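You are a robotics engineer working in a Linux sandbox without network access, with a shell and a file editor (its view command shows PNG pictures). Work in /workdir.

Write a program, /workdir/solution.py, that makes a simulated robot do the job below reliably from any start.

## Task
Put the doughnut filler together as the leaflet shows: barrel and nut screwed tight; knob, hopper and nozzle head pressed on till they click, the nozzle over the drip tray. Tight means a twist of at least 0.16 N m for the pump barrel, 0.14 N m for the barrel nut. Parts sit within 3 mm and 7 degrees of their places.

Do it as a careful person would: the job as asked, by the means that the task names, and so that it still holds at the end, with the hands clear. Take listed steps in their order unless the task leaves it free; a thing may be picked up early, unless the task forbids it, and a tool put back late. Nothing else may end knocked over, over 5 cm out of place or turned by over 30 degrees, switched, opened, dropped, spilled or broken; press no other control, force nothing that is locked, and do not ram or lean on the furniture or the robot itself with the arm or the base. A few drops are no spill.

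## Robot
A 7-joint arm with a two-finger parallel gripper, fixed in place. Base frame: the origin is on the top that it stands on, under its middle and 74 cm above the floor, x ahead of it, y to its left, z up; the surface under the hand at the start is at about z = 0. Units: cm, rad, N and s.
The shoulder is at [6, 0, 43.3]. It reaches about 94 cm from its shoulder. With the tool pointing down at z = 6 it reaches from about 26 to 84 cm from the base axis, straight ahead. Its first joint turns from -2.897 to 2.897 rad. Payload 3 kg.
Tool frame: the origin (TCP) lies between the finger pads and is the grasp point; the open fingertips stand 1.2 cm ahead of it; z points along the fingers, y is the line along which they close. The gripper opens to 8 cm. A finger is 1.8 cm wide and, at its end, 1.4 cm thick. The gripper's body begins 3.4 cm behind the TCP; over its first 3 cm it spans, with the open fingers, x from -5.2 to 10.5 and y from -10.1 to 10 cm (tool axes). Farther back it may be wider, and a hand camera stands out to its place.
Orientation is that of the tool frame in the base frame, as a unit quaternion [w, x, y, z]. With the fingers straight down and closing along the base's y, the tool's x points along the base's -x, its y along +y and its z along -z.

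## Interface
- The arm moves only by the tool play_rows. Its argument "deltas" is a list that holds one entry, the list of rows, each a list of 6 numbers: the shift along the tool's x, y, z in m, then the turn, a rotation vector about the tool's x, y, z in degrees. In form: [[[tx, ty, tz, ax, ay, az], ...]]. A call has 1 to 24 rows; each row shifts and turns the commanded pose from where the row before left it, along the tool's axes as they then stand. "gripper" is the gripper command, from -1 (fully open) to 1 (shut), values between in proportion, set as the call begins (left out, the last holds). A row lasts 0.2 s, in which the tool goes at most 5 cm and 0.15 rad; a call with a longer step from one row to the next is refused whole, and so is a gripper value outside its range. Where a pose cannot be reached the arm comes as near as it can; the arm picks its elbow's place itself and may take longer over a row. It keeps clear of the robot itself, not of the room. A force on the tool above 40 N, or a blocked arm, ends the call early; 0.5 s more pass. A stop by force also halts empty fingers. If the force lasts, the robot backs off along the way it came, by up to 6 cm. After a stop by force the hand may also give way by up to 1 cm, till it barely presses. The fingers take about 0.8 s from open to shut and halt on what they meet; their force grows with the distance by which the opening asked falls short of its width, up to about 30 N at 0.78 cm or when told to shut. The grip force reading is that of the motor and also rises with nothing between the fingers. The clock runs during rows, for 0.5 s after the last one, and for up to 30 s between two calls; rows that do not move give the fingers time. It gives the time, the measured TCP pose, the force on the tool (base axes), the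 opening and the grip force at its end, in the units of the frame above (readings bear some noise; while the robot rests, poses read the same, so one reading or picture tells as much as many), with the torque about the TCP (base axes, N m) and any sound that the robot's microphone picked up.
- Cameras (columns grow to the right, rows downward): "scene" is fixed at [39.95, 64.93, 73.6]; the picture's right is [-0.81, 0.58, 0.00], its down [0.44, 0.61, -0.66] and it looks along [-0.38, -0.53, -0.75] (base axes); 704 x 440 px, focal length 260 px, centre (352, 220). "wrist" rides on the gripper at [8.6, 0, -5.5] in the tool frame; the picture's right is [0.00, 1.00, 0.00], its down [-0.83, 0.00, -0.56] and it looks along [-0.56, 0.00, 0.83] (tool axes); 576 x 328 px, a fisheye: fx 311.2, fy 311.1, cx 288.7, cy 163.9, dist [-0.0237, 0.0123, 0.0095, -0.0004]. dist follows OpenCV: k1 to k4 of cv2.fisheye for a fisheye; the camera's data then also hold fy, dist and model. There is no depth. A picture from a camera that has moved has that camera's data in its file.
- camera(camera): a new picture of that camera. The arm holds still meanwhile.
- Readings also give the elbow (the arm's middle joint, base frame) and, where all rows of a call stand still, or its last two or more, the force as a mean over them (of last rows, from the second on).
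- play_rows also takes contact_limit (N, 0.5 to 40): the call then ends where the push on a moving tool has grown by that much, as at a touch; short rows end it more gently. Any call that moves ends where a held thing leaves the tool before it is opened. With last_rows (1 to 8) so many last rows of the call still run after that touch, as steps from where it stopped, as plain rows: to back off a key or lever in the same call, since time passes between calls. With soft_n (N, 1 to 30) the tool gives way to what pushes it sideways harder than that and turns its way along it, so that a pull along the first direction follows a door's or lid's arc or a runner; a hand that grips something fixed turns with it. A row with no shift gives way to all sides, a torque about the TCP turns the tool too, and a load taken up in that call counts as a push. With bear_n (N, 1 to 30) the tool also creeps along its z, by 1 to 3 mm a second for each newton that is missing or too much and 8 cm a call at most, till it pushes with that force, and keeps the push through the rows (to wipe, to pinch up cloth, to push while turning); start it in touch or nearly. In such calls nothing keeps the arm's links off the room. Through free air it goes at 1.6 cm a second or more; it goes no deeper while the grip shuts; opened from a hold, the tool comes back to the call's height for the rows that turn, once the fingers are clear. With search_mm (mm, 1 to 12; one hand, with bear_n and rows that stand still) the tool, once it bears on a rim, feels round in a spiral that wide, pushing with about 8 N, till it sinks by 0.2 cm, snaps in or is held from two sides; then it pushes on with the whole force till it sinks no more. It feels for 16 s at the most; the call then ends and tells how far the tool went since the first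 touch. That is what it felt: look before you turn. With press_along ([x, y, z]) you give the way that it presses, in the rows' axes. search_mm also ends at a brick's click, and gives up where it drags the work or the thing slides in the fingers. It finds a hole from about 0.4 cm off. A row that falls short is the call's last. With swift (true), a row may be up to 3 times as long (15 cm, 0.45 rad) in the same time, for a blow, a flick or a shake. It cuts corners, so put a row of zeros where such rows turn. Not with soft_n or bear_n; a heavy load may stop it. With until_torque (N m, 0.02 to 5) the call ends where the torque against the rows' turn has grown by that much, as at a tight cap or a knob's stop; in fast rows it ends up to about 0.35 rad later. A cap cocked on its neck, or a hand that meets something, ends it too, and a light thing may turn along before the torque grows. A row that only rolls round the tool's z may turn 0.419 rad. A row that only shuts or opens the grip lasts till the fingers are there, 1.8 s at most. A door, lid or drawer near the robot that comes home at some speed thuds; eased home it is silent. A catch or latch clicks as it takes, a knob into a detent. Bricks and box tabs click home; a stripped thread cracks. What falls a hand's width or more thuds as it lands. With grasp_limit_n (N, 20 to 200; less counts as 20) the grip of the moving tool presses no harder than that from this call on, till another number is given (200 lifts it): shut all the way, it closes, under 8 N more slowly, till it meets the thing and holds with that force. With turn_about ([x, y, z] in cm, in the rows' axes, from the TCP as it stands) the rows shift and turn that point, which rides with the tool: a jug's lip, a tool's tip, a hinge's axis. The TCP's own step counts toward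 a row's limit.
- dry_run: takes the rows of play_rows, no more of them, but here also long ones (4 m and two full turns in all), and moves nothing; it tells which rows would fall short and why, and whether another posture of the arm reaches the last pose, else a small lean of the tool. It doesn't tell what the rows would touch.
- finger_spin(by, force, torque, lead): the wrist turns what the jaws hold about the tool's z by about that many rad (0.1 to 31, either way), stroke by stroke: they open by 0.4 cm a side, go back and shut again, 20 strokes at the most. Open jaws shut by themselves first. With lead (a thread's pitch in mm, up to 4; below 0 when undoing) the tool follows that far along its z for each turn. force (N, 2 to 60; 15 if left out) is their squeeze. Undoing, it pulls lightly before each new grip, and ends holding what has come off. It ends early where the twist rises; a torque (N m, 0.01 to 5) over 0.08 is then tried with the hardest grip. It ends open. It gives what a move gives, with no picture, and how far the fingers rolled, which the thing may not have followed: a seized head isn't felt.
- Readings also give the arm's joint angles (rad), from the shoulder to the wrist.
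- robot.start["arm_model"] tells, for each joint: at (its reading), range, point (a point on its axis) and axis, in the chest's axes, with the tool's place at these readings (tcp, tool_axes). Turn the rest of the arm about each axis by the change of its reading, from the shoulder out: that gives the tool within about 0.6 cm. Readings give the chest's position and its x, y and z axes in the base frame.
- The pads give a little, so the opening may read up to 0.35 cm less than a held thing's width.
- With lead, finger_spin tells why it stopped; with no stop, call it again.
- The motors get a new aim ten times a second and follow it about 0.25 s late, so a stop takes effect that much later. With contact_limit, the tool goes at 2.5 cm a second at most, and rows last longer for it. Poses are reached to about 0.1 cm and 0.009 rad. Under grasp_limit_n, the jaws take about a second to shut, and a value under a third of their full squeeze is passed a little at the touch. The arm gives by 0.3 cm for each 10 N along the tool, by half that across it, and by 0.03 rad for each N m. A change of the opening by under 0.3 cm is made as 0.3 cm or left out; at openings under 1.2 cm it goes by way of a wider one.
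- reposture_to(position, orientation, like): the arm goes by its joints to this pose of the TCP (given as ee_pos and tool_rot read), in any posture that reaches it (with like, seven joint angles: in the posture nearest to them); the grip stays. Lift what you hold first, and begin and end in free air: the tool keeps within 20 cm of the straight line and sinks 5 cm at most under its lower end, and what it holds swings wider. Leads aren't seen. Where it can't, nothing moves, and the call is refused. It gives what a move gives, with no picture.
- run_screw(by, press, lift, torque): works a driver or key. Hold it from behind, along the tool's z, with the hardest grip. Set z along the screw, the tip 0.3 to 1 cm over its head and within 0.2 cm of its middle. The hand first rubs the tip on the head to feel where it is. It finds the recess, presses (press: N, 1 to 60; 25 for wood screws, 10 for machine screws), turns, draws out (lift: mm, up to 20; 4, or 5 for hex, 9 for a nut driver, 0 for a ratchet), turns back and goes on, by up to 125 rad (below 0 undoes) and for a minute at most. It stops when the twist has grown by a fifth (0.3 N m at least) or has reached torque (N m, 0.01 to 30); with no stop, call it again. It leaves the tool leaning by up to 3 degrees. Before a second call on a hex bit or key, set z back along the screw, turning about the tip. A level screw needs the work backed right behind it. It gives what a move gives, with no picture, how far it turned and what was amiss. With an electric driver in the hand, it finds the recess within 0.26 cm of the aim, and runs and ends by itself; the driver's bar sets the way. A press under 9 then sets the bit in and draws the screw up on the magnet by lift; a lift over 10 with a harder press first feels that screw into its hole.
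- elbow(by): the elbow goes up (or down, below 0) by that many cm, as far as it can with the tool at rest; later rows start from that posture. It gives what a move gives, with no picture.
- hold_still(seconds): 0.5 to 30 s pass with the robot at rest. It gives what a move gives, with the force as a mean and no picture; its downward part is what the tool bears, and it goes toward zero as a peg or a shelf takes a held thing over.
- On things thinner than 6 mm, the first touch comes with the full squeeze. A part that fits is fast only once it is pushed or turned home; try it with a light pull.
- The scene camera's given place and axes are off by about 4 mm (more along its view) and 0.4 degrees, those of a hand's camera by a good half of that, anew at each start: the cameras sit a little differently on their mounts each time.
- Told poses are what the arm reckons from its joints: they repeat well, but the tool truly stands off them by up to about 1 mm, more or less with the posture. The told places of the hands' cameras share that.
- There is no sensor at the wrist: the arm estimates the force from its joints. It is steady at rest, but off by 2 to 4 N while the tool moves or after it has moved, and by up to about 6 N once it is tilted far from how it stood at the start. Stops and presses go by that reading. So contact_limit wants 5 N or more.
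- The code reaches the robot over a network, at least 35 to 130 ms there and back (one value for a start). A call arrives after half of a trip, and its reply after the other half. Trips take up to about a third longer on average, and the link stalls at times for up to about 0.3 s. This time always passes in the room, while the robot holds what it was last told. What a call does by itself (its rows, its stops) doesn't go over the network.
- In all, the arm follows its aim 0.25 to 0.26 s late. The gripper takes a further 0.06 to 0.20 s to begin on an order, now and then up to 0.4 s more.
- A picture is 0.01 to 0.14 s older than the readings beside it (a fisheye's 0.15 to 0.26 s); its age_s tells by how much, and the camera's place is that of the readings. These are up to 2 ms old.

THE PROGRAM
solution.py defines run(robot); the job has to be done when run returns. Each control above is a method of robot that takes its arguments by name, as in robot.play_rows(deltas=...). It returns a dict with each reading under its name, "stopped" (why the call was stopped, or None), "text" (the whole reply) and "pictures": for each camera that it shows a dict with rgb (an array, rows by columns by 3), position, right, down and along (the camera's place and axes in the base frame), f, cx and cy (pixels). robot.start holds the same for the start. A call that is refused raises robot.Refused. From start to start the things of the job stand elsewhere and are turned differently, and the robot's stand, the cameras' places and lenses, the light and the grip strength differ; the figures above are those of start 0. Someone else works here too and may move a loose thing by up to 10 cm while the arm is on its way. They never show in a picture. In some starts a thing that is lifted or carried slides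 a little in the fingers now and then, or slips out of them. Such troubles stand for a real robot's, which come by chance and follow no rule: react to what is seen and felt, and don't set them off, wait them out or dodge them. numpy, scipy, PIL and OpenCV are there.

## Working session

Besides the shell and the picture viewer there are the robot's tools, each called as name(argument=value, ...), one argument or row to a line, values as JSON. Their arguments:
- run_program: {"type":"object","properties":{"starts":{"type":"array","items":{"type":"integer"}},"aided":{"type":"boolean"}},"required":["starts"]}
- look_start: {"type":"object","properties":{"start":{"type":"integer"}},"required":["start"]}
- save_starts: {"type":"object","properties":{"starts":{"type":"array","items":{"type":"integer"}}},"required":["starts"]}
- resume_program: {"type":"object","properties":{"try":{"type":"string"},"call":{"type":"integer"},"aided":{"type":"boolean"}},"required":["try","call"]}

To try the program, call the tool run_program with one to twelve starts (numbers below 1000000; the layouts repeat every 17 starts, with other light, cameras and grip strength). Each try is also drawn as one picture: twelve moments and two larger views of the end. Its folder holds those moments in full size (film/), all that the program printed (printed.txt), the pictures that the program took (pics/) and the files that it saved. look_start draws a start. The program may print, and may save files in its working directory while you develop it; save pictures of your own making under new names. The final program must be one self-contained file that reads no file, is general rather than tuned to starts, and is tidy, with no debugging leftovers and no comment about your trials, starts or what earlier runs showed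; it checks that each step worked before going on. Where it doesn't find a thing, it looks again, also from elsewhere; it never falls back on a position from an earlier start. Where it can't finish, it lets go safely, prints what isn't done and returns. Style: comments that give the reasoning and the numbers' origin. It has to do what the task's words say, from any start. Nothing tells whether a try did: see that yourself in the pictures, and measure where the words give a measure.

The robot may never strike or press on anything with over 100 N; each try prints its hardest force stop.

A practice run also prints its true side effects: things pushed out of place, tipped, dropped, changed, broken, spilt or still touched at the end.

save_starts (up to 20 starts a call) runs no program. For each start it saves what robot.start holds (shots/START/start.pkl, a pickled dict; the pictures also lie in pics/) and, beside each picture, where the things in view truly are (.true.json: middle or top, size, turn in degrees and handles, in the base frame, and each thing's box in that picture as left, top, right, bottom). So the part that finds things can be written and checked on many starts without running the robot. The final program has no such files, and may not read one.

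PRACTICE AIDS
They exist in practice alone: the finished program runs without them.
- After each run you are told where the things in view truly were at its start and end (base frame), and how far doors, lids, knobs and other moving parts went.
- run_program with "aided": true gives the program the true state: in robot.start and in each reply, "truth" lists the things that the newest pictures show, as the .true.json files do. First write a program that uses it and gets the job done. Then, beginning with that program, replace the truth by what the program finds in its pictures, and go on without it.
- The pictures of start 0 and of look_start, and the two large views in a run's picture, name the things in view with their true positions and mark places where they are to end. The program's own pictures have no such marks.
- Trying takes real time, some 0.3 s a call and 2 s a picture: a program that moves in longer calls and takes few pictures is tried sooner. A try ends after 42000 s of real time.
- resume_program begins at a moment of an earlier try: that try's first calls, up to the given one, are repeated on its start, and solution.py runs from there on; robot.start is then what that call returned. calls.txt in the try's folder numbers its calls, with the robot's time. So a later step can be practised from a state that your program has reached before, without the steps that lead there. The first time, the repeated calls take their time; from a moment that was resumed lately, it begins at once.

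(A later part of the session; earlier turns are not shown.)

```bash
cd /workdir && cat dev/src/b_kin.py dev/src/g_room.py dev/src/h_arm.py
```

```text
# -------------------------------------------------------------- kinematics

def turns(axis, angles):
    """Rotations about one axis for an array of angles."""
    skew, angles = np.cross(np.eye(3), axis), np.asarray(angles)[..., None, None]
    return np.eye(3) + np.sin(angles) * skew + (1 - np.cos(angles)) * (skew @ skew)


class Kinematics:
    """The arm of robot.start["arm_model"]; stretched upward, it turns about z, y, z, y, z, y, z."""

    def __init__(self, start):
        model = start["arm_model"]
        self.low, self.high = np.array(model["range"]).T
        frames, points = self.frames(np.array(model["at"])), np.array(model["point"])
        self.shoulder = start["chest position"] + points[1]
        self.upper = (points[3] - points[1]) @ frames[2]
        self.fore = (points[5] - points[3]) @ frames[3]
        self.hand = (model["tcp"] - points[5]) @ frames[5]

    @staticmethod
    def frames(q):
        """The axes of each link for postures q."""
        frames = [np.eye(3)]
        for j in range(7):
            frames.append(frames[-1] @ turns(EY if j % 2 else EZ, q[..., j]))
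        return frames[1:]

    def links(self, q):
        """Poses of the forearm at the elbow, the forearm at the wrist, the wrist and the tool."""
        frames = self.frames(q)
        elbow = self.shoulder + frames[2] @ self.upper
        wrist = elbow + frames[3] @ self.fore
        return (Pose(elbow, frames[3]), Pose(wrist, frames[4]), Pose(wrist, frames[5]),
                Pose(wrist + frames[5] @ self.hand, frames[6]))

    def tool(self, q):
        return self.links(q)[3]

    def solutions(self, pose):
        """All postures for a pose, and their strain (inf where there is none).

        Given the last joint, the wrist's place follows; its distance from the shoulder gives the
        elbow, its direction the two wrist joints (two ways), and the shoulder turns the rest.
        """
        q7 = np.repeat(spaced(self.low[6], self.high[6], 0.05), 2)
        way = np.resize([1, -1], len(q7))
        R6 = pose.R @ turns(EZ, -q7)
        span = np.einsum("nij,ni->nj", R6, pose.p - R6 @ self.hand - self.shoulder)
        upper, fore = np.linalg.norm(self.upper), np.linalg.norm(self.fore)
        bend = ((span ** 2).sum(1) - upper ** 2 - fore ** 2) / (2 * upper * fore)
        q4 = angle_between(self.upper, self.fore) + np.arccos(np.clip(bend, -1, 1))
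        span4 = turns(EY, -q4) @ self.upper + self.fore
        rise = span4[:, 2] / np.hypot(span[:, 0], span[:, 2])
        q6 = wrap(way * np.arccos(np.clip(rise, -1, 1)) - np.arctan2(span[:, 0], span[:, 2]))
        q5 = wrap(bearing(span4) - bearing(np.einsum("nij,nj->ni", turns(EY, q6), span)))
        R3 = R6 @ turns(EY, -q6) @ turns(EZ, -q5) @ turns(EY, -q4)
        side = np.where(R3[:, 2, 0] < 0, 1, -1)
        q = np.stack([bearing(R3[:, :, 2] * side[:, None]), side * np.arccos(np.clip(R3[:, 2, 2], -1, 1)),
                      np.arctan2(side * R3[:, 2, 1], -side * R3[:, 2, 0]), q4, q5, q6, q7], 1)
        room = np.minimum(q - self.low, self.high - q)
        room[:, 3] = np.minimum(room[:, 3], np.arccos(np.clip(bend, -1, 1)) / 2)
        # Strain is about 0 in an easy posture, 1 and more near a joint's end or with the elbow leaning.
        strain = 3 * (np.clip(1 - room / 0.3, 0, 1) ** 2).sum(1) + 5 * R3[:, 2, 1] ** 2 + 0.15 * q5 ** 2
        elbow_up = np.cross(R3[:, :, 1], EZ) @ (pose.p - 21 * pose.axis - self.shoulder) > 0
        return q, np.where((np.abs(bend) < 1) & (np.abs(rise) < 1) & (room.min(1) > 0.02) & elbow_up, strain, np.inf)

    def postures(self, poses):
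        """Postures that run through the poses with the last joint at rest, and the worst strain."""
        q, strain = map(np.array, zip(*[self.solutions(pose) for pose in poses]))
        worst = strain.max(0) + 0.2 * q[0, :, 2] ** 2
        return q[:, worst.argmin()], worst.min()


# ------------------------------------------------------------ keeping clear

class Thing:
    """Something in the room; its pose is None while it is lost."""

    def __init__(self, shape, pose=None, loose=True):
        self.shape, self.pose, self.loose = shape, pose, loose

    @property
    def middle(self):
        return self.pose.place(self.shape.middle)


Held = namedtuple("Held", "shape pose")     # the pose is in the tool frame
# A straight way down from top to tool, and the arm's posture at the top.
Approach = namedtuple("Approach", "cost tool top posture")
NO_APPROACH = Approach(np.inf, None, None, None)

# The tallest part is 11.5 cm high on a mat, so above this height a moved part cannot be struck.
SAFE_HEIGHT = 12.5
AMPLE = 3.0     # more room than this is worth nothing
# Capsules (link, end, end, radius) round the arm, measured in the scene camera's pictures.
ARM_CAPSULES = [(0, (0, -6, 0), (0, 6, 0), 6.0), (1, (0, 0, -30), (0, 0, -18), 6.0),
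                (1, (0, 7, -18), (0, 7.5, 0), 5.0), (2, (0, 0, 0), (-8.8, 0, 0), 5.5),
                (3, (0, 0, -14), (0, 0, -25), 4.8)]


def box_gaps(points, boxes):
    """The distance of each point from the nearest of the boxes."""
    outside = np.maximum(boxes[:, None, 0] - points, points - boxes[:, None, 1]).clip(0)
    return np.sqrt((outside ** 2).sum(2).min(0))


def crowding(gap):
    """The cost of having only this much room."""
    return np.inf if gap < 0.15 else 1.5 / gap - 1.5 / AMPLE


class Room:
    """Plans the arm's moves between the given things."""

    def __init__(self, kinematics, table, things, work=None):
        """work: a point; the fittings on the upright line through it are meant to be touched."""
        self.kinematics, self.table = kinematics, table
        self.steps = [(t.pose, piece.ends) for t in things if t.shape in (MAT, BASE)
                      for piece in t.shape.pieces if isinstance(piece, Block)]
        solid = [t for t in things if t.shape is not MAT]
        self.points = np.vstack([t.pose.place(t.shape.cloud) for t in solid])
        # The robot keeps off its own stand by itself, and would fall short of a nearer pose.
        self.margin = np.concatenate([[1.0 * (t.shape is STAND)] * len(t.shape.cloud) for t in solid])
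        if work is not None:
            keep = (np.linalg.norm((self.points - work)[:, :2], axis=1) > 2.8) | (self.points[:, 2] < DECK + 0.1)
            self.points, self.margin = self.points[keep], self.margin[keep]
        self.tree = cKDTree(self.points)

    def around(self, point, radius):
        near = self.tree.query_ball_point(point, radius + AMPLE + 1, return_sorted=False)
        return self.points[near], self.margin[near]

    def ground(self, points):
        """The height of the table, mat or base under the points."""
        height = np.zeros(points.shape[:-1])
        for pose, (low, high) in self.steps:
            local = pose.local(points)[..., :2]
            height = np.maximum(height, high[2] * ((local > low[:2] - 0.15) & (local < high[:2] + 0.15)).all(-1))
        return height

    def free_spots(self, near):
        """Level places with room round them, in easy reach; the best first."""
        spots = grid([-50, -70], [75, 70], 2.0).reshape(-1, 3)
        out = np.linalg.norm((spots - self.kinematics.shoulder)[:, :2], axis=1)
        ground = self.ground(spots[:, None] + 5 * heading(spaced(0, 2 * np.pi, 0.4)))
        room = np.minimum(cKDTree(self.points[:, :2]).query(spots[:, :2])[0], self.table.room(spots) - 6)
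        merit = np.minimum(room, 13) - 0.3 * np.maximum(np.abs(out - 50), 8) - 0.04 * np.linalg.norm(spots - near, axis=1)
        merit[(np.ptp(ground, axis=1) > 0) | (room < 7) | (out < 33) | (out > 72)] = -np.inf
        while merit.max() > -np.inf:
            i = merit.argmax()
            yield spots[i] + EZ * ground[i, 0]
            merit[np.linalg.norm(spots - spots[i], axis=1) < 8] = -np.inf

    def wall_gap(self, points):
        """Walls and windows begin some 4 cm beyond the table, except where the robot stands."""
        out = np.linalg.norm((points - self.kinematics.shoulder)[..., :2], axis=-1)
        return np.maximum(self.table.room(points) + 3, 34 - out).min()

    def hand_gap(self, tool, width, held=None):
        boxes = np.concatenate([HAND_BOXES, finger_boxes(width)])
        corners = tool.place(box_corners(boxes))
        # Only the fingertips may come near the ground; it is known well, so their gap counts more.
        ground = self.ground(corners)
        height = (corners[..., 2] - ground).min(1)
        gap = min(AMPLE, height[:len(HAND_BOXES)].min(), 0.8 + 10 * height.min(), self.wall_gap(corners))
        if gap > 0:
            points, margin = self.around(tool.place([0, 0, -7]), 13.5)
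            local = tool.local(points)
            above = points[:, 2] > min(ground[len(HAND_BOXES):].max() + 0.1, corners[..., 2].min())
            gap = (box_gaps(local, HAND_BOXES) - margin).min(initial=gap)
            gap = box_gaps(local[above & (np.abs(local[:, 0]) < 4)], boxes[len(HAND_BOXES):]).min(initial=gap)
        if held and gap > 0:
            pose = tool @ held.pose
            points, margin = self.around(pose.place(held.shape.middle), held.shape.reach)
            gap = (held.shape.tree.query(pose.local(points))[0] - margin).min(initial=gap)
        return gap

    def arm_gap(self, q):
        links, gap = self.kinematics.links(q), AMPLE
        for link, *ends, radius in ARM_CAPSULES:
            a, b = ends = links[link].place(ends)
            points, margin = self.around((a + b) / 2, np.linalg.norm(b - a) / 2 + radius)
            along = np.clip((points - a) @ (b - a) / ((b - a) @ (b - a)), 0, 1)
            gaps = np.linalg.norm(points - a - along[:, None] * (b - a), axis=1) - margin
            gap = min(gap, gaps.min(initial=min(ends[:, 2].min(), self.wall_gap(ends))) - radius)
        return gap

    @staticmethod
    def lowest(tool, held=None):
        """The height of the lowest point of the hand and its load."""
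        low = tool.place(box_corners(np.concatenate([HAND_BOXES, finger_boxes(8)])))[..., 2].min()
        return min(low, (tool @ held.pose).place(held.shape.cloud)[:, 2].min()) if held else low

    def approach(self, tool, width, least, held=None, limit=np.inf):
        """The best way down to a tool pose: from the safe height, else from least cm above it."""
        most = max(least, SAFE_HEIGHT - self.lowest(tool, held))
        tight = 0.0
        for rise in np.arange(0, most + 0.1, 3.0):
            tight = max(tight, crowding(self.hand_gap(tool.shifted(EZ * rise), width)))
            if tight >= limit:
                return NO_APPROACH
        best = NO_APPROACH
        for rise in np.linspace(most, least, 1 + int((most - least + 2) / 3)):
            low = 0.3 * (most - rise)
            if tight + low >= min(limit, best.cost):
                break
            q, strain = self.kinematics.postures([tool.shifted(EZ * rise * k) for k in (1, 0.5, 0)])
            if tight + low + strain < min(limit, best.cost):
                cost = tight + low + strain + crowding(min(self.arm_gap(q[0]), self.arm_gap(q[2])))
                if cost < best.cost:
                    best = Approach(cost, tool, tool.shifted(EZ * rise), q[0])
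        return best

    def sweep_cost(self, start, end, width, held):
        """The risk of a move on which the joints turn evenly: little room, or low over the table."""
        steps = 2 + int(np.abs(end - start) @ [60, 60, 45, 50, 25, 25, 12] / 4)    # levers in cm
        cost, before = 0.0, self.kinematics.tool(start)
        for q in np.linspace(start, end, steps + 1)[1:-1]:
            tool = self.kinematics.tool(q)
            low = self.lowest(tool, held)
            cost += 4 * crowding(min(self.hand_gap(tool, width, held), self.arm_gap(q), low - 0.5))
            cost += 0.3 * max(0, SAFE_HEIGHT - 0.7 - low) * np.linalg.norm((tool.p - before.p)[:2])
            if cost == np.inf:
                break
            before = tool
        return cost

    def route(self, start, end, width, held):
        """Postures that lead from start to end, by way of higher ones where that is safer."""
        nodes = [start, end]
        for q in (start, end):
            tool = self.kinematics.tool(q)
            # An easy posture with the hand pointing down, 38 cm out from the shoulder and 40 cm up.
            nodes.append(np.array([bearing(tool.p - self.kinematics.shoulder), -0.45, 0, 2.65, 0, 0.94, q[6]]))
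            for rise in (5, 12, 20):
                raised, strain = self.kinematics.solutions(tool.shifted(EZ * rise))
                effort = np.abs(raised - q).sum(1) + 0.2 * strain
                if effort.min() < 3:
                    nodes.append(raised[effort.argmin()])
        queue, reached = [(0.0, True, [0])], set()
        while queue:
            cost, checked, path = heapq.heappop(queue)
            if path[-1] in reached or cost == np.inf:
                continue
            if not checked:     # a leg's risk is worked out only once it matters
                risk = self.sweep_cost(nodes[path[-2]], nodes[path[-1]], width, held)
                heapq.heappush(queue, (cost + risk, True, path))
            elif path[-1] == 1:
                return [nodes[i] for i in path[1:]]
            else:
                reached.add(path[-1])
                for i, q in enumerate(nodes):
                    heapq.heappush(queue, (cost + 1 + np.abs(q - nodes[path[-1]]).max(), False, path + [i]))
        raise Trouble("there is no clear way for the arm")


# ------------------------------------------------------------------ the arm

class Slipped(Trouble):
    """The held part has left the fingers."""


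class Arm:
    """Moves the hand and keeps the newest readings.

    Rows count from the commanded pose, which the readings only scatter around; aim follows it.
    """

    def __init__(self, robot):
        self.robot, self.kinematics = robot, Kinematics(robot.start)
        self.mount = Pose()     # the hand camera's true place, seen from its told one
        self.held = None
        self.read(robot.start)
        self.aim = self.pose
        self.camera = self.pose.inverse @ View(robot.start["pictures"]["wrist"]).camera

    def read(self, reply):
        w, x, y, z = reply["tool_rot"]
        self.pose = Pose(reply["ee_pos"], Rotation.from_quat([x, y, z, w]).as_matrix())
        self.joints, self.width = np.array(reply["joint angles"]), reply["width"]
        self.force = np.array(reply["contact_force"])
        self.stopped, self.text = reply.get("stopped"), reply.get("text", "")
        if self.stopped:
            self.aim = self.pose
        if self.held and self.width < 0.06:
            self.held = None
            raise Slipped("it slipped out of the fingers")

    def follow(self, path, **options):
        """Goes through the poses, one a row; tells whether it got to the last."""
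        for first in range(0, len(path), 24):
            poses = [self.aim, *path[first:first + 24]]
            steps = [a.inverse @ b for a, b in zip(poses, poses[1:])]
            rows = [np.r_[step.p / 100, np.degrees(turn_vector(step.R))].tolist() for step in steps]
            self.aim = poses[-1]
            self.read(self.robot.play_rows(deltas=[rows], **options))
            if self.stopped or self.pose.gap(self.aim)[0] > 1.3:    # 40 N bend the arm by 1.2 cm
                return False
        return True

    def line(self, goal, speed=10.0, **options):
        """Goes straight to goal at speed (cm/s); tells whether it got there."""
        start = self.aim
        distance, angle = start.gap(goal)
        count = int(max(distance / (0.2 * speed), angle / 0.1)) + 1
        arrived = self.follow([start.toward(goal, (i + 1) / count) for i in range(count)], **options)
        if self.stopped and "on the row's line" in self.stopped:
            self.aim = start.toward(goal, (self.pose.p - start.p) @ (goal.p - start.p) / (distance ** 2 + 1e-4))
        return arrived

    def move(self, goal, speed=10.0):
        """A straight move through what should be free air."""
        if not self.line(goal, speed):
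            raise Trouble(f"the arm did not get through: {self.stopped or 'it fell short'}")

    def rise(self, height, speed=10.0):
        return self.line(self.aim.shifted(EZ * height), speed)

    def grip(self, width, **options):
        command = float(np.clip(1 - width / 4, -1, 1))
        self.read(self.robot.play_rows(deltas=[[[0.0] * 6]], gripper=command, **options))

    def swing(self, posture, goal=None, halvings=4):
        """Turns the joints evenly to a posture; a long or refused move is made in halves."""
        goal, middle = goal or self.kinematics.tool(posture), (self.joints + posture) / 2
        if np.linalg.norm(self.kinematics.tool(middle).p - (self.pose.p + goal.p) / 2) < 12:
            x, y, z, w = Rotation.from_matrix(goal.R).as_quat().tolist()
            try:
                reply = self.robot.reposture_to(position=goal.p.tolist(), orientation=[w, x, y, z],
                                                like=posture.tolist())
            except self.robot.Refused:
                reply = None
            if reply:
                self.aim = goal
                self.read(reply)
                if self.stopped:
                    raise Trouble(f"the arm was stopped: {self.stopped}")
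                return
        if not halvings:
            self.move(goal)
            return
        self.swing(middle, None, halvings - 1)
        self.swing(posture, goal, halvings - 1)

    def travel(self, room, approach):
        """From free air to the top of an approach."""
        *between, last = room.route(self.joints, approach.posture, self.width, self.held)
        for posture in between:
            self.swing(posture)
        self.swing(last, approach.top)

    def look(self):
        view = View(self.robot.camera(camera="wrist")["pictures"]["wrist"], self.pose, self.width)
        view.camera = view.camera @ self.mount
        return view
```

```bash
cd /workdir && cat dev/src/i_place.py dev/src/j_grip.py; cat dev/dbg.py dev/x1.py dev/ed.py dev/lib.py dev/show.py lg dev/mk.py dev/world.py
```

```text
# ------------------------------------------------------------ looking round

class Workplace:
    """What is known of the things on the table, and the looking that finds it out."""

    def __init__(self, arm):
        self.arm = arm
        self.table = Table(View(arm.robot.start["pictures"]["scene"]))
        # Big and plain things come first: what they cover cannot then be taken for a small one.
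        self.things = [Thing(STAND, Pose(), loose=False)]
        self.things += [Thing(shape, loose=False) for shape in (LEAFLET, BASE, MAT, MAT)]
        self.things += [Thing(shape) for shape in (LID, HOPPER, BARREL, SEAL, SEAL, DOSE, NOZZLE, PISTON,
                                                   NUT, KNOB, SPRING, VALVE, VALVE)]
        self.base = self.things[2]

    def known(self, *without):
        return [t for t in self.things if t.pose and t not in without]

    def room(self, *without, work=None):
        return Room(self.arm.kinematics, self.table, self.known(*without), work)

    def search(self, views, thing):
        """A search among the other things; mats and what lies on them do not rule each other out."""
        others = [t for t in self.known(thing) if t.shape is not MAT or thing.shape is MAT]
        return Search(views, self.table, [(t.shape, t.pose) for t in others])

    def survey(self):
        """Pictures of the whole table from two arcs, with the hand above the leaflet's 27 cm."""
        arm, views = self.arm, []
        foot = arm.kinematics.shoulder * [1, 1, 0]
        for radii, pitch, angles in (([35], -0.5, range(-90, 91, 30)), (range(62, 45, -2), -0.25, range(100, -101, -20))):
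            across = self.table.pose.R[:, self.table.half.argmin()]
            ahead = bearing(across * np.sign(across @ (self.table.pose.p - foot)))
            for yaw in ahead + np.radians(angles):
                room = self.room()
                for radius in radii:
                    tool = Pose(foot + heading(yaw) * radius + EZ * 32, hand_axes(yaw, pitch))
                    approach = room.approach(tool, arm.width, 0)
                    if approach.cost < 1:
                        arm.travel(room, approach)
                        views.append(arm.look())
                        self.table.add(views[-1])
                        break
        return views

    def look_at(self, thing, target, earlier=(), pitches=(0.15, -0.15, -0.45)):
        """A clear, close picture of a point of a thing, from another side than the earlier ones."""
        arm, room, options = self.arm, self.room(), []
        others = self.room(thing)
        for rank, pitch in enumerate(pitches):
            for yaw in spaced(0, 2 * np.pi, 0.35):
                tool = Pose(R=hand_axes(yaw, pitch))
                camera = tool @ arm.camera
                tool = tool.shifted(target - camera.p)
                nearest = max(18, (room.lowest(tool) - SAFE_HEIGHT) / camera.axis[2])
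                sight = others.tree.query(target - camera.axis * np.arange(2.5, nearest)[:, None])[0].min()
                alike = sum(ramp(angle_between(camera.axis, unit(target - v.camera.p)), 0.8, 0) for v in earlier)
                options += [(0.5 * rank + 3 * ramp(sight, 2.0, 0.7) + 4 * alike + extra / 6,
                             tool.shifted(-camera.axis * (nearest + extra))) for extra in (0, 6, 12)]
        best, least = None, np.inf
        for cost, tool in sorted(options, key=lambda option: option[0]):
            approach = room.approach(tool, arm.width, 0, limit=least - cost)
            if approach.tool:
                cost += approach.cost + 0.3 * np.abs(approach.posture - arm.joints).max()
                if cost < least:
                    best, least = approach, cost
        if best is None:
            raise Trouble(f"the {thing.shape.name} cannot be looked at from anywhere")
        arm.travel(room, best)
        return arm.look()

    def take_stock(self):
        """Finds all the things that are lost."""
        views = self.survey()
        for thing in self.things:
            if not thing.pose:
                found = self.search(views, thing).find(thing.shape)
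                thing.pose = found[0].pose if found else None
        return views

    def start(self):
        views = self.take_stock()
        self.calibrate()
        for view in views:
            view.camera = view.camera @ self.arm.mount
        for thing in self.known(self.things[0], self.base):
            thing.pose = self.search(views, thing).refine(thing.shape, thing.pose).pose

    def calibrate(self):
        """Finds the camera's true place on the hand, with the base's: views from all sides must agree."""
        base, ring = self.base, max((t for t in self.known() if t.shape is SEAL), key=lambda t: np.linalg.norm(t.pose.p))
        of_base, of_ring = [], []
        for i in range(6):
            port = base.pose.place((INLET, PUMP, OUTLET)[i % 3])
            of_base.append(self.look_at(base, port, of_base, (0.2, -0.1) if i % 2 else (-0.3, 0)))
        for reach in (0.8, 0.3):
            (base.pose,), error = fit_together([Sighting(BASE, Pose(base.pose.p * [1, 1, 0], turn(EZ * bearing(base.pose.R[:, 0]))), of_base, [0.5, 0.5, 0.005, 1e-4, 1e-4, 0.03])],
                                               reach, [0.3] * 3 + [0.005] * 3)
            self.arm.mount = self.arm.mount @ error
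            for view in of_base:
                view.camera = view.camera @ error

    def settled(self, shape, pose, views):
        """The pose fitted anew; a part that all but stands upright is known to stand flat."""
        if pose.tilt > 0.06:
            return fit(shape, pose, views, [0.2, 0.2, 0.1, 0.03, 0.03, 0.1], 0.2)
        ground = self.room().ground(pose.place(shape.cloud[shape.cloud[:, 2] == 0]))
        height = min(set(ground), key=lambda z: abs(z - pose.p[2]))
        flat = Pose([*pose.place(shape.middle)[:2], height], swing(pose.axis, EZ) @ pose.R)
        return fit(shape, flat, views, [0.2, 0.2, 0.002, 1e-4, 1e-4, 0.1], 0.2)

    def locate(self, thing):
        """Looks closely at a part from two sides; gives the views."""
        views = []
        for _ in range(2):
            views.append(self.look_at(thing, thing.middle, views))
        found = self.search(views, thing).find(thing.shape, thing.middle, 12)
        best = max(found, key=lambda f: f.score + 0.08 * (f.pose.tilt < 0.35))
        thing.pose = self.settled(thing.shape, best.pose, views)
        return views


# ------------------------------------------------------------ choosing grips

Grip = namedtuple("Grip", "cost tool width")        # the tool's pose is in the part's frame
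Plan = namedtuple("Plan", "cost grip pick place")
NO_PLAN = Plan(np.inf, None, None, None)
PAD = 0.9       # half the side of a finger pad, whose middle lies 0.3 cm ahead of the TCP


def grips(shape, width, tips, sides=(), off_axis=(0.0,), yaws=(0,)):
    """Grips across a part, from above with the fingertips down at the height tips.

    A fallen part is taken at one of the heights sides, by a hand that leans further from its axis.
    """
    leans = [(2.5 * abs(lean), lean, 0.0, tips + PAD * (np.cos(lean) + abs(np.sin(lean))))
             for lean in np.radians([0, 10, -10, 20, -20, 30, -30, -40])]
    # Gripping with the pads' far corners keeps them off the table beside a thin part.
    leans += [(1 + 2.5 * abs(lean) + back + rank, lean, np.sign(lean) * back, height)
              for lean in np.radians([35, 43, 50, 58, 70, 90, -70, -90, 110, -110, 135, -135, 180])
              for rank, height in enumerate(sides) for back in (0.0, 0.6)]
    found = []
    for (cost, lean, back, height), offset, yaw in product(leans, off_axis, np.radians(yaws)):
        tool = Pose(R=turn(EZ * yaw)) @ Pose([-back, offset, height], hand_axes(0, lean)) @ Pose([0, 0, -0.3])
        if box_gaps(tool.local(shape.cloud), HAND_BOXES).min() > 0.25:
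            found.append(Grip(cost, tool, width))
    return sorted(found, key=lambda grip: grip.cost)


GRIPS = {shape: grips(shape, *sizes) for shape, *sizes in (
    (VALVE, 1.2, 2.45, [3.3]), (SEAL, 4.6, 0.17), (BARREL, 3.7, 6.0, [6.8, 3.5]), (SPRING, 2.36, 3.6, [4.3]),
    (PISTON, 1.1, 5.6, [6.6]), (NUT, 5.0, 0.25, [0.8]), (DOSE, 2.6, 0.2, [0.6]), (KNOB, 3.8, 1.0, [1.9]),
    (HOPPER, 0.25, 9.0, [9.8], [4.9, -4.9]), (LID, 2.0, 1.5),
    (NOZZLE, 4.26, 2.0, [3.0], [0.0], [0, 25, -25, 45, -45, 180, 155, -155, 135, -135]))}


def opening(grip):
    return min(8.0, grip.width + 1.8)


def turned_about(pose, axis, point):
    return [pose.turned(turn(axis * angle), point) for angle in np.arange(24) * np.pi / 12]


def lookalikes(shape, pose):
    """The poses of a round part that differ only by a turn about its axis; two have their y level."""
    if not shape.round:
        return [pose]
    if 0.01 < pose.tilt < np.pi - 0.01:
        level = unit(np.cross(EZ, pose.axis))
        pose = Pose(pose.p, np.stack([np.cross(level, pose.axis), level, pose.axis], 1))
    poses = turned_about(pose, pose.axis, pose.p)
    if shape.symmetric:
        poses += [p @ Pose(2 * shape.middle, turn(EY * np.pi)) for p in poses]
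    return poses


def best_approach(room, tools, width, least, held=None, limit=np.inf):
    best = NO_APPROACH
    for tool in tools:
        if tool.axis[2] < -0.3:
            best = min(best, room.approach(tool, width, least, held, min(limit, best.cost)), key=lambda a: a.cost)
    return best


def plan_move(shape, room, pose, goal_room, goals, least, limit=np.inf):
    """The cheapest way to take a part from pose to one of the goals, going least cm straight down."""
    best, starts = NO_PLAN, lookalikes(shape, pose)
    for grip in GRIPS[shape]:
        left = min(limit, best.cost) - grip.cost
        if left <= 0:
            break
        held = Held(shape, grip.tool.inverse)
        pick = best_approach(room, [p @ grip.tool for p in starts], opening(grip), 4, held, left)
        if pick.cost < left:
            tools = [p @ grip.tool for p in goals]
            place = best_approach(goal_room, tools, grip.width + 1, least, held, left - pick.cost)
            if pick.cost + place.cost < left:
                best = Plan(grip.cost + pick.cost + place.cost, grip, pick, place)
    return best


import pickle,time
np.set_printoptions(suppress=True,linewidth=200,precision=2)
LOG=open('log.txt','w'); PICS=[]
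def L(*a): print(*a,file=LOG,flush=True)
class Spy:
    def __init__(s,r): s.r=r; s.start=r.start; s.Refused=r.Refused; s.o=r.start; s.tag=''; s.n=0; s.all=open('all.txt','w'); s.truth=[]
    def __getattr__(s,name):
        def f(**k):
            try: o=getattr(s.r,name)(**k)
            except s.Refused as e: print('  refused',name,e,file=s.all,flush=True); raise
            s.n+=1
            if name=='camera':
                w,*v=s.o['tool_rot']; p=dict(o['pictures'][k['camera']]); s.truth=o.get('truth') or []
                p.update(tag=s.tag,n=s.n,p=np.array(s.o['ee_pos']),R=Rotation.from_quat([*v,w]).as_matrix(),width=s.o['width'],q=np.array(s.o['joint angles']),truth=o.get('truth')); PICS.append(p)
                print(s.n,'camera',len(PICS)-1,s.tag,file=s.all,flush=True)
            elif 'ee_pos' in o:
                s.o=o; ex={a:b for a,b in o.items() if not a.startswith('stop') and a not in('text','clock','ee_pos','tool_rot','contact_force','moment','width','grasp_force','joint angles','elbow',"joints allow a turn about the tool's z of",'truth','pictures','chest position','chest axes','arm_model','mean force')}
                s.line=f"t{o['clock']} p{o['ee_pos']} F{o['contact_force']} Mz{o['moment'][2]} w{o['width']}/{o['grasp_force']:.0f} {(o.get('stopped') or '').split('; the commanded')[0].replace('the force on the tool changed by as much as was asked','touch')} {ex or ''}"
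                print(s.n,name[:6],{a:b for a,b in k.items() if a not in('deltas','position','orientation','like')} or '',s.line,'q',np.array(o['joint angles']),file=s.all,flush=True)
            return o
        return f
def run(robot):
    global SPY
    SPY=Spy(robot)
    try: job(SPY)
    finally: pickle.dump(PICS,open('pics.pkl','wb'))
def T(r,name,near):
    o=[t for t in r.truth if t['name']==name]
    if o:
        t=min(o,key=lambda t:np.linalg.norm(near-t['centre'])); return f"T{t['centre']} tilt{t['tilt']} yaw{t['yaw']}"+(f" size{t['size']}" if name in('spring','seal ring') else '')
class X:
    def __init__(s,r):
        s.r=r; s.arm=arm=Arm(r); s.W=W=Workplace(arm); arm.rise(max(0,32-arm.aim.p[2])); r.tag='survey'; W.start()
        L('base',W.base.pose.p,np.degrees(bearing(W.base.pose.R[:,0])).round(2),arm.mount.p,turn_vector(arm.mount.R)*1000)
        for t in W.things:
            if t.loose and t.pose.tilt>2.5: t.pose=t.shape.resting(np.eye(3),t.middle*[1,1,0])
    def part(s,sh): return [t for t in s.W.things if t.shape is sh and t.loose][0]
    def plan(s,t,goal,least,without=()):
        W=s.W; t0=time.time(); best=plan_move(t.shape,W.room(t),t.pose,W.room(t,work=goal.p),turned_about(goal,EZ,goal.p) if t.shape.round else [goal],least)
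        L('plan',goal.p,t.shape.name,round(best.pick.cost,1),round(best.place.cost,1),f'{time.time()-t0:.1f}s','lean',round(np.degrees(np.pi-best.grip.tool.tilt)))
        return best
    def pick(s,t,goal,least,w=0,without=(),**k):
        arm,W,r=s.arm,s.W,s.r; r.tag='loc '+t.shape.name; V=W.locate(t); L('==',t.shape.name,t.middle,np.degrees(t.pose.tilt).round(),T(r,t.shape.name,t.middle))
        s.pl=pl=s.plan(t,goal,least,without); s.t=t; arm.grip(opening(pl.grip)); arm.travel(W.room(),pl.pick); arm.move(pl.pick.tool.shifted(EZ*3.5)); r.tag='hover '+t.shape.name; arm.look()
        arm.line(pl.pick.tool,contact_limit=10); arm.grip(w,**k); L(' grip',r.line); arm.held=Held(t.shape,arm.pose.inverse@t.pose); t.pose=None
        arm.move(pl.pick.top); arm.travel(W.room(),pl.place); arm.move(pl.place.tool.shifted(EZ*least)); r.tag='hand '+t.shape.name; v=arm.look()
        P=arm.pose@arm.held.pose; s.H=arm.held; Q=fit(t.shape,P,[v],[.3,.1,.3,.005,.05,.005],.3,arm.pose.R); m=t.shape.middle
        L(' hand',P.place(m),Q.place(m),np.degrees(Q.tilt).round(1),T(r,t.shape.name,P.p),'goal',goal.p)
    def z(s): return (s.arm.pose@s.H.pose).p
    def down(s,extra=.5,lim=6):
        s.H=s.arm.held; s.arm.line(s.pl.place.tool.shifted(-EZ*extra),1.5,contact_limit=lim); L(' down',s.z(),s.r.line)
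    def bear(s,n=12,mm=4,rows=5):
        k=dict(search_mm=mm) if mm else {}
        s.arm.read(s.r.play_rows(deltas=[[[0]*6]*rows],bear_n=n,press_along=(-s.arm.pose.R[2]).tolist(),**k)); s.arm.aim=s.arm.pose; L(' bear',n,mm,s.z(),s.r.line)
    def see(s,*more):
        s.r.tag='see '+s.t.shape.name; s.arm.look(); L(' see',*[T(s.r,n,s.arm.pose.p) for n in (s.t.shape.name,*more)])
    def leave(s,goal,loose=False,*more):
        s.arm.held=None; s.arm.grip(s.pl.grip.width+1); s.arm.rise(max(4,s.pl.place.top.p[2]-s.arm.aim.p[2])); s.t.pose=goal; s.t.loose=loose; s.see(*more)
    def at(s,port,z): return s.W.base.pose@Pose([*port[:2],z])
    def spin(s,**k):
        s.arm.held=None; s.arm.read(s.r.finger_spin(**k)); s.arm.aim=s.arm.pose; L(' spin',k,s.r.line)
    def reach(s,goal,z,w,least=4,off=0):
        arm=s.arm; ap=best_approach(s.W.room(work=goal.p),turned_about(goal@Pose([0,off,z],hand_axes(0.)),EZ,goal.p),w,least); arm.grip(w); arm.travel(s.W.room(),ap); arm.move(ap.tool); s.H=Held(None,ap.tool.inverse@goal); s.ap=ap
def sub(f,a,b):
    import glob
    f=glob.glob('/workdir/dev/src/'+f+'*')[0]; s=open(f).read(); assert s.count(a)==1,(f,s.count(a),a); open(f,'w').write(s.replace(a,b))
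def between(f,a,b,new):
    import glob
    f=glob.glob('/workdir/dev/src/'+f+'*')[0]; s=open(f).read(); assert s.count(a)==1,(f,s.count(a),a); i=s.index(a); j=s.index(b,i+1) if b else len(s); open(f,'w').write(s[:i]+new+s[j:])
import glob,pickle,json,sys,time,os
sys.path.insert(0,'/workdir/dev')
from mont import mont
for f in sorted(glob.glob('/workdir/dev/src/*.py')): exec(compile(open(f).read(),f,'exec'))
np.set_printoptions(suppress=True,linewidth=200,precision=3)
def mkview(p): return View(p,Pose(p['p'],p['R']) if 'dist' in p else None,p['width'])
def crop(shape,pose,v,size=360,mult=1.15,col=(0,255,0),draw=True):
    m=pose.place(shape.middle); c=v.project(m); h=shape.reach*v.scale(m)*mult; s=size/2/h
    im=cv2.warpAffine(v.rgb,np.array([[s,0,size/2-s*c[0]],[0,s,size/2-s*c[1]]]),(size,size),flags=cv2.INTER_CUBIC)
    if draw:
      for u in (outline(shape,pose,v).uv-c)*s+size/2: cv2.circle(im,tuple(int(x) for x in np.round(u*16)),16,col,-1,cv2.LINE_AA,4)
    return im
SH={s.name:s for s in (VALVE,SEAL,BARREL,SPRING,PISTON,NUT,DOSE,KNOB,HOPPER,NOZZLE,LID,BASE,LEAFLET)}
def truth(s):
    T=json.load(open(f'/workdir/shots/{s%17}/pics/000_scene.true.json'))['things']
    return T
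"""show.py rundir(or 'last') box(x0,y0,x1,y1) scale cols  idx|tagprefix ..."""
import sys,pickle,glob,cv2,numpy as np
d=sorted(glob.glob('/workdir/runs/*'))[-1] if sys.argv[1]=='last' else glob.glob('/workdir/runs/'+sys.argv[1])[0]
P=pickle.load(open(d+'/pics.pkl','rb')); x0,y0,x1,y1=map(int,sys.argv[2].split(',')); s=float(sys.argv[3]); c=int(sys.argv[4]); ims=[]
for i,p in enumerate(P):
    if any((a.lstrip('-').isdigit() and int(a)%len(P)==i) or p['tag'].startswith(a) for a in sys.argv[5:]):
        im=cv2.resize(np.ascontiguousarray(p['rgb'][y0:y1,x0:x1,::-1]),None,fx=s,fy=s,interpolation=cv2.INTER_CUBIC if s>1 else cv2.INTER_AREA); cv2.putText(im,f"{i} {p['tag']}",(2,11),0,.4,(0,255,255)); ims.append(im)
ims+=[0*ims[0]]*(-len(ims)%c)
cv2.imwrite('/workdir/a.png',np.vstack([np.hstack(ims[i:i+c]) for i in range(0,len(ims),c)]))
#!/bin/bash
d=$(ls -d /workdir/runs/* | tail -1); sed -e 's/ (the readings are from after the stop)//; s/; the commanded pose is now the measured one//' $d/log.txt | cut -c1-${1:-260}; tail -1 $d/calls.txt
"""usage: mk.py [extra.py]  -> solution.py from src (+ extra)"""
import glob,sys
s=''.join(open(f).read() for f in sorted(glob.glob('/workdir/dev/src/*.py')))
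for f in sys.argv[1:]: s+='\n'+(sys.stdin.read() if f=='-' else open(f).read())
open('/workdir/solution.py','w').write(s.rstrip()+'\n'); compile(s,'solution.py','exec')
exec(open('/workdir/dev/cal.py').read())
SH['drying mat']=MAT
def world(s):
    st=pickle.load(open(f'/workdir/shots/{s}/start.pkl','rb')); k=Kinematics(st); tb=Table(View(st['pictures']['scene']))
    return k,tb,[Thing(STAND,Pose(),False)]+[Thing(SH[t['name']],truepose(t)) for t in alltruth(s) if t['name'] in SH]
```

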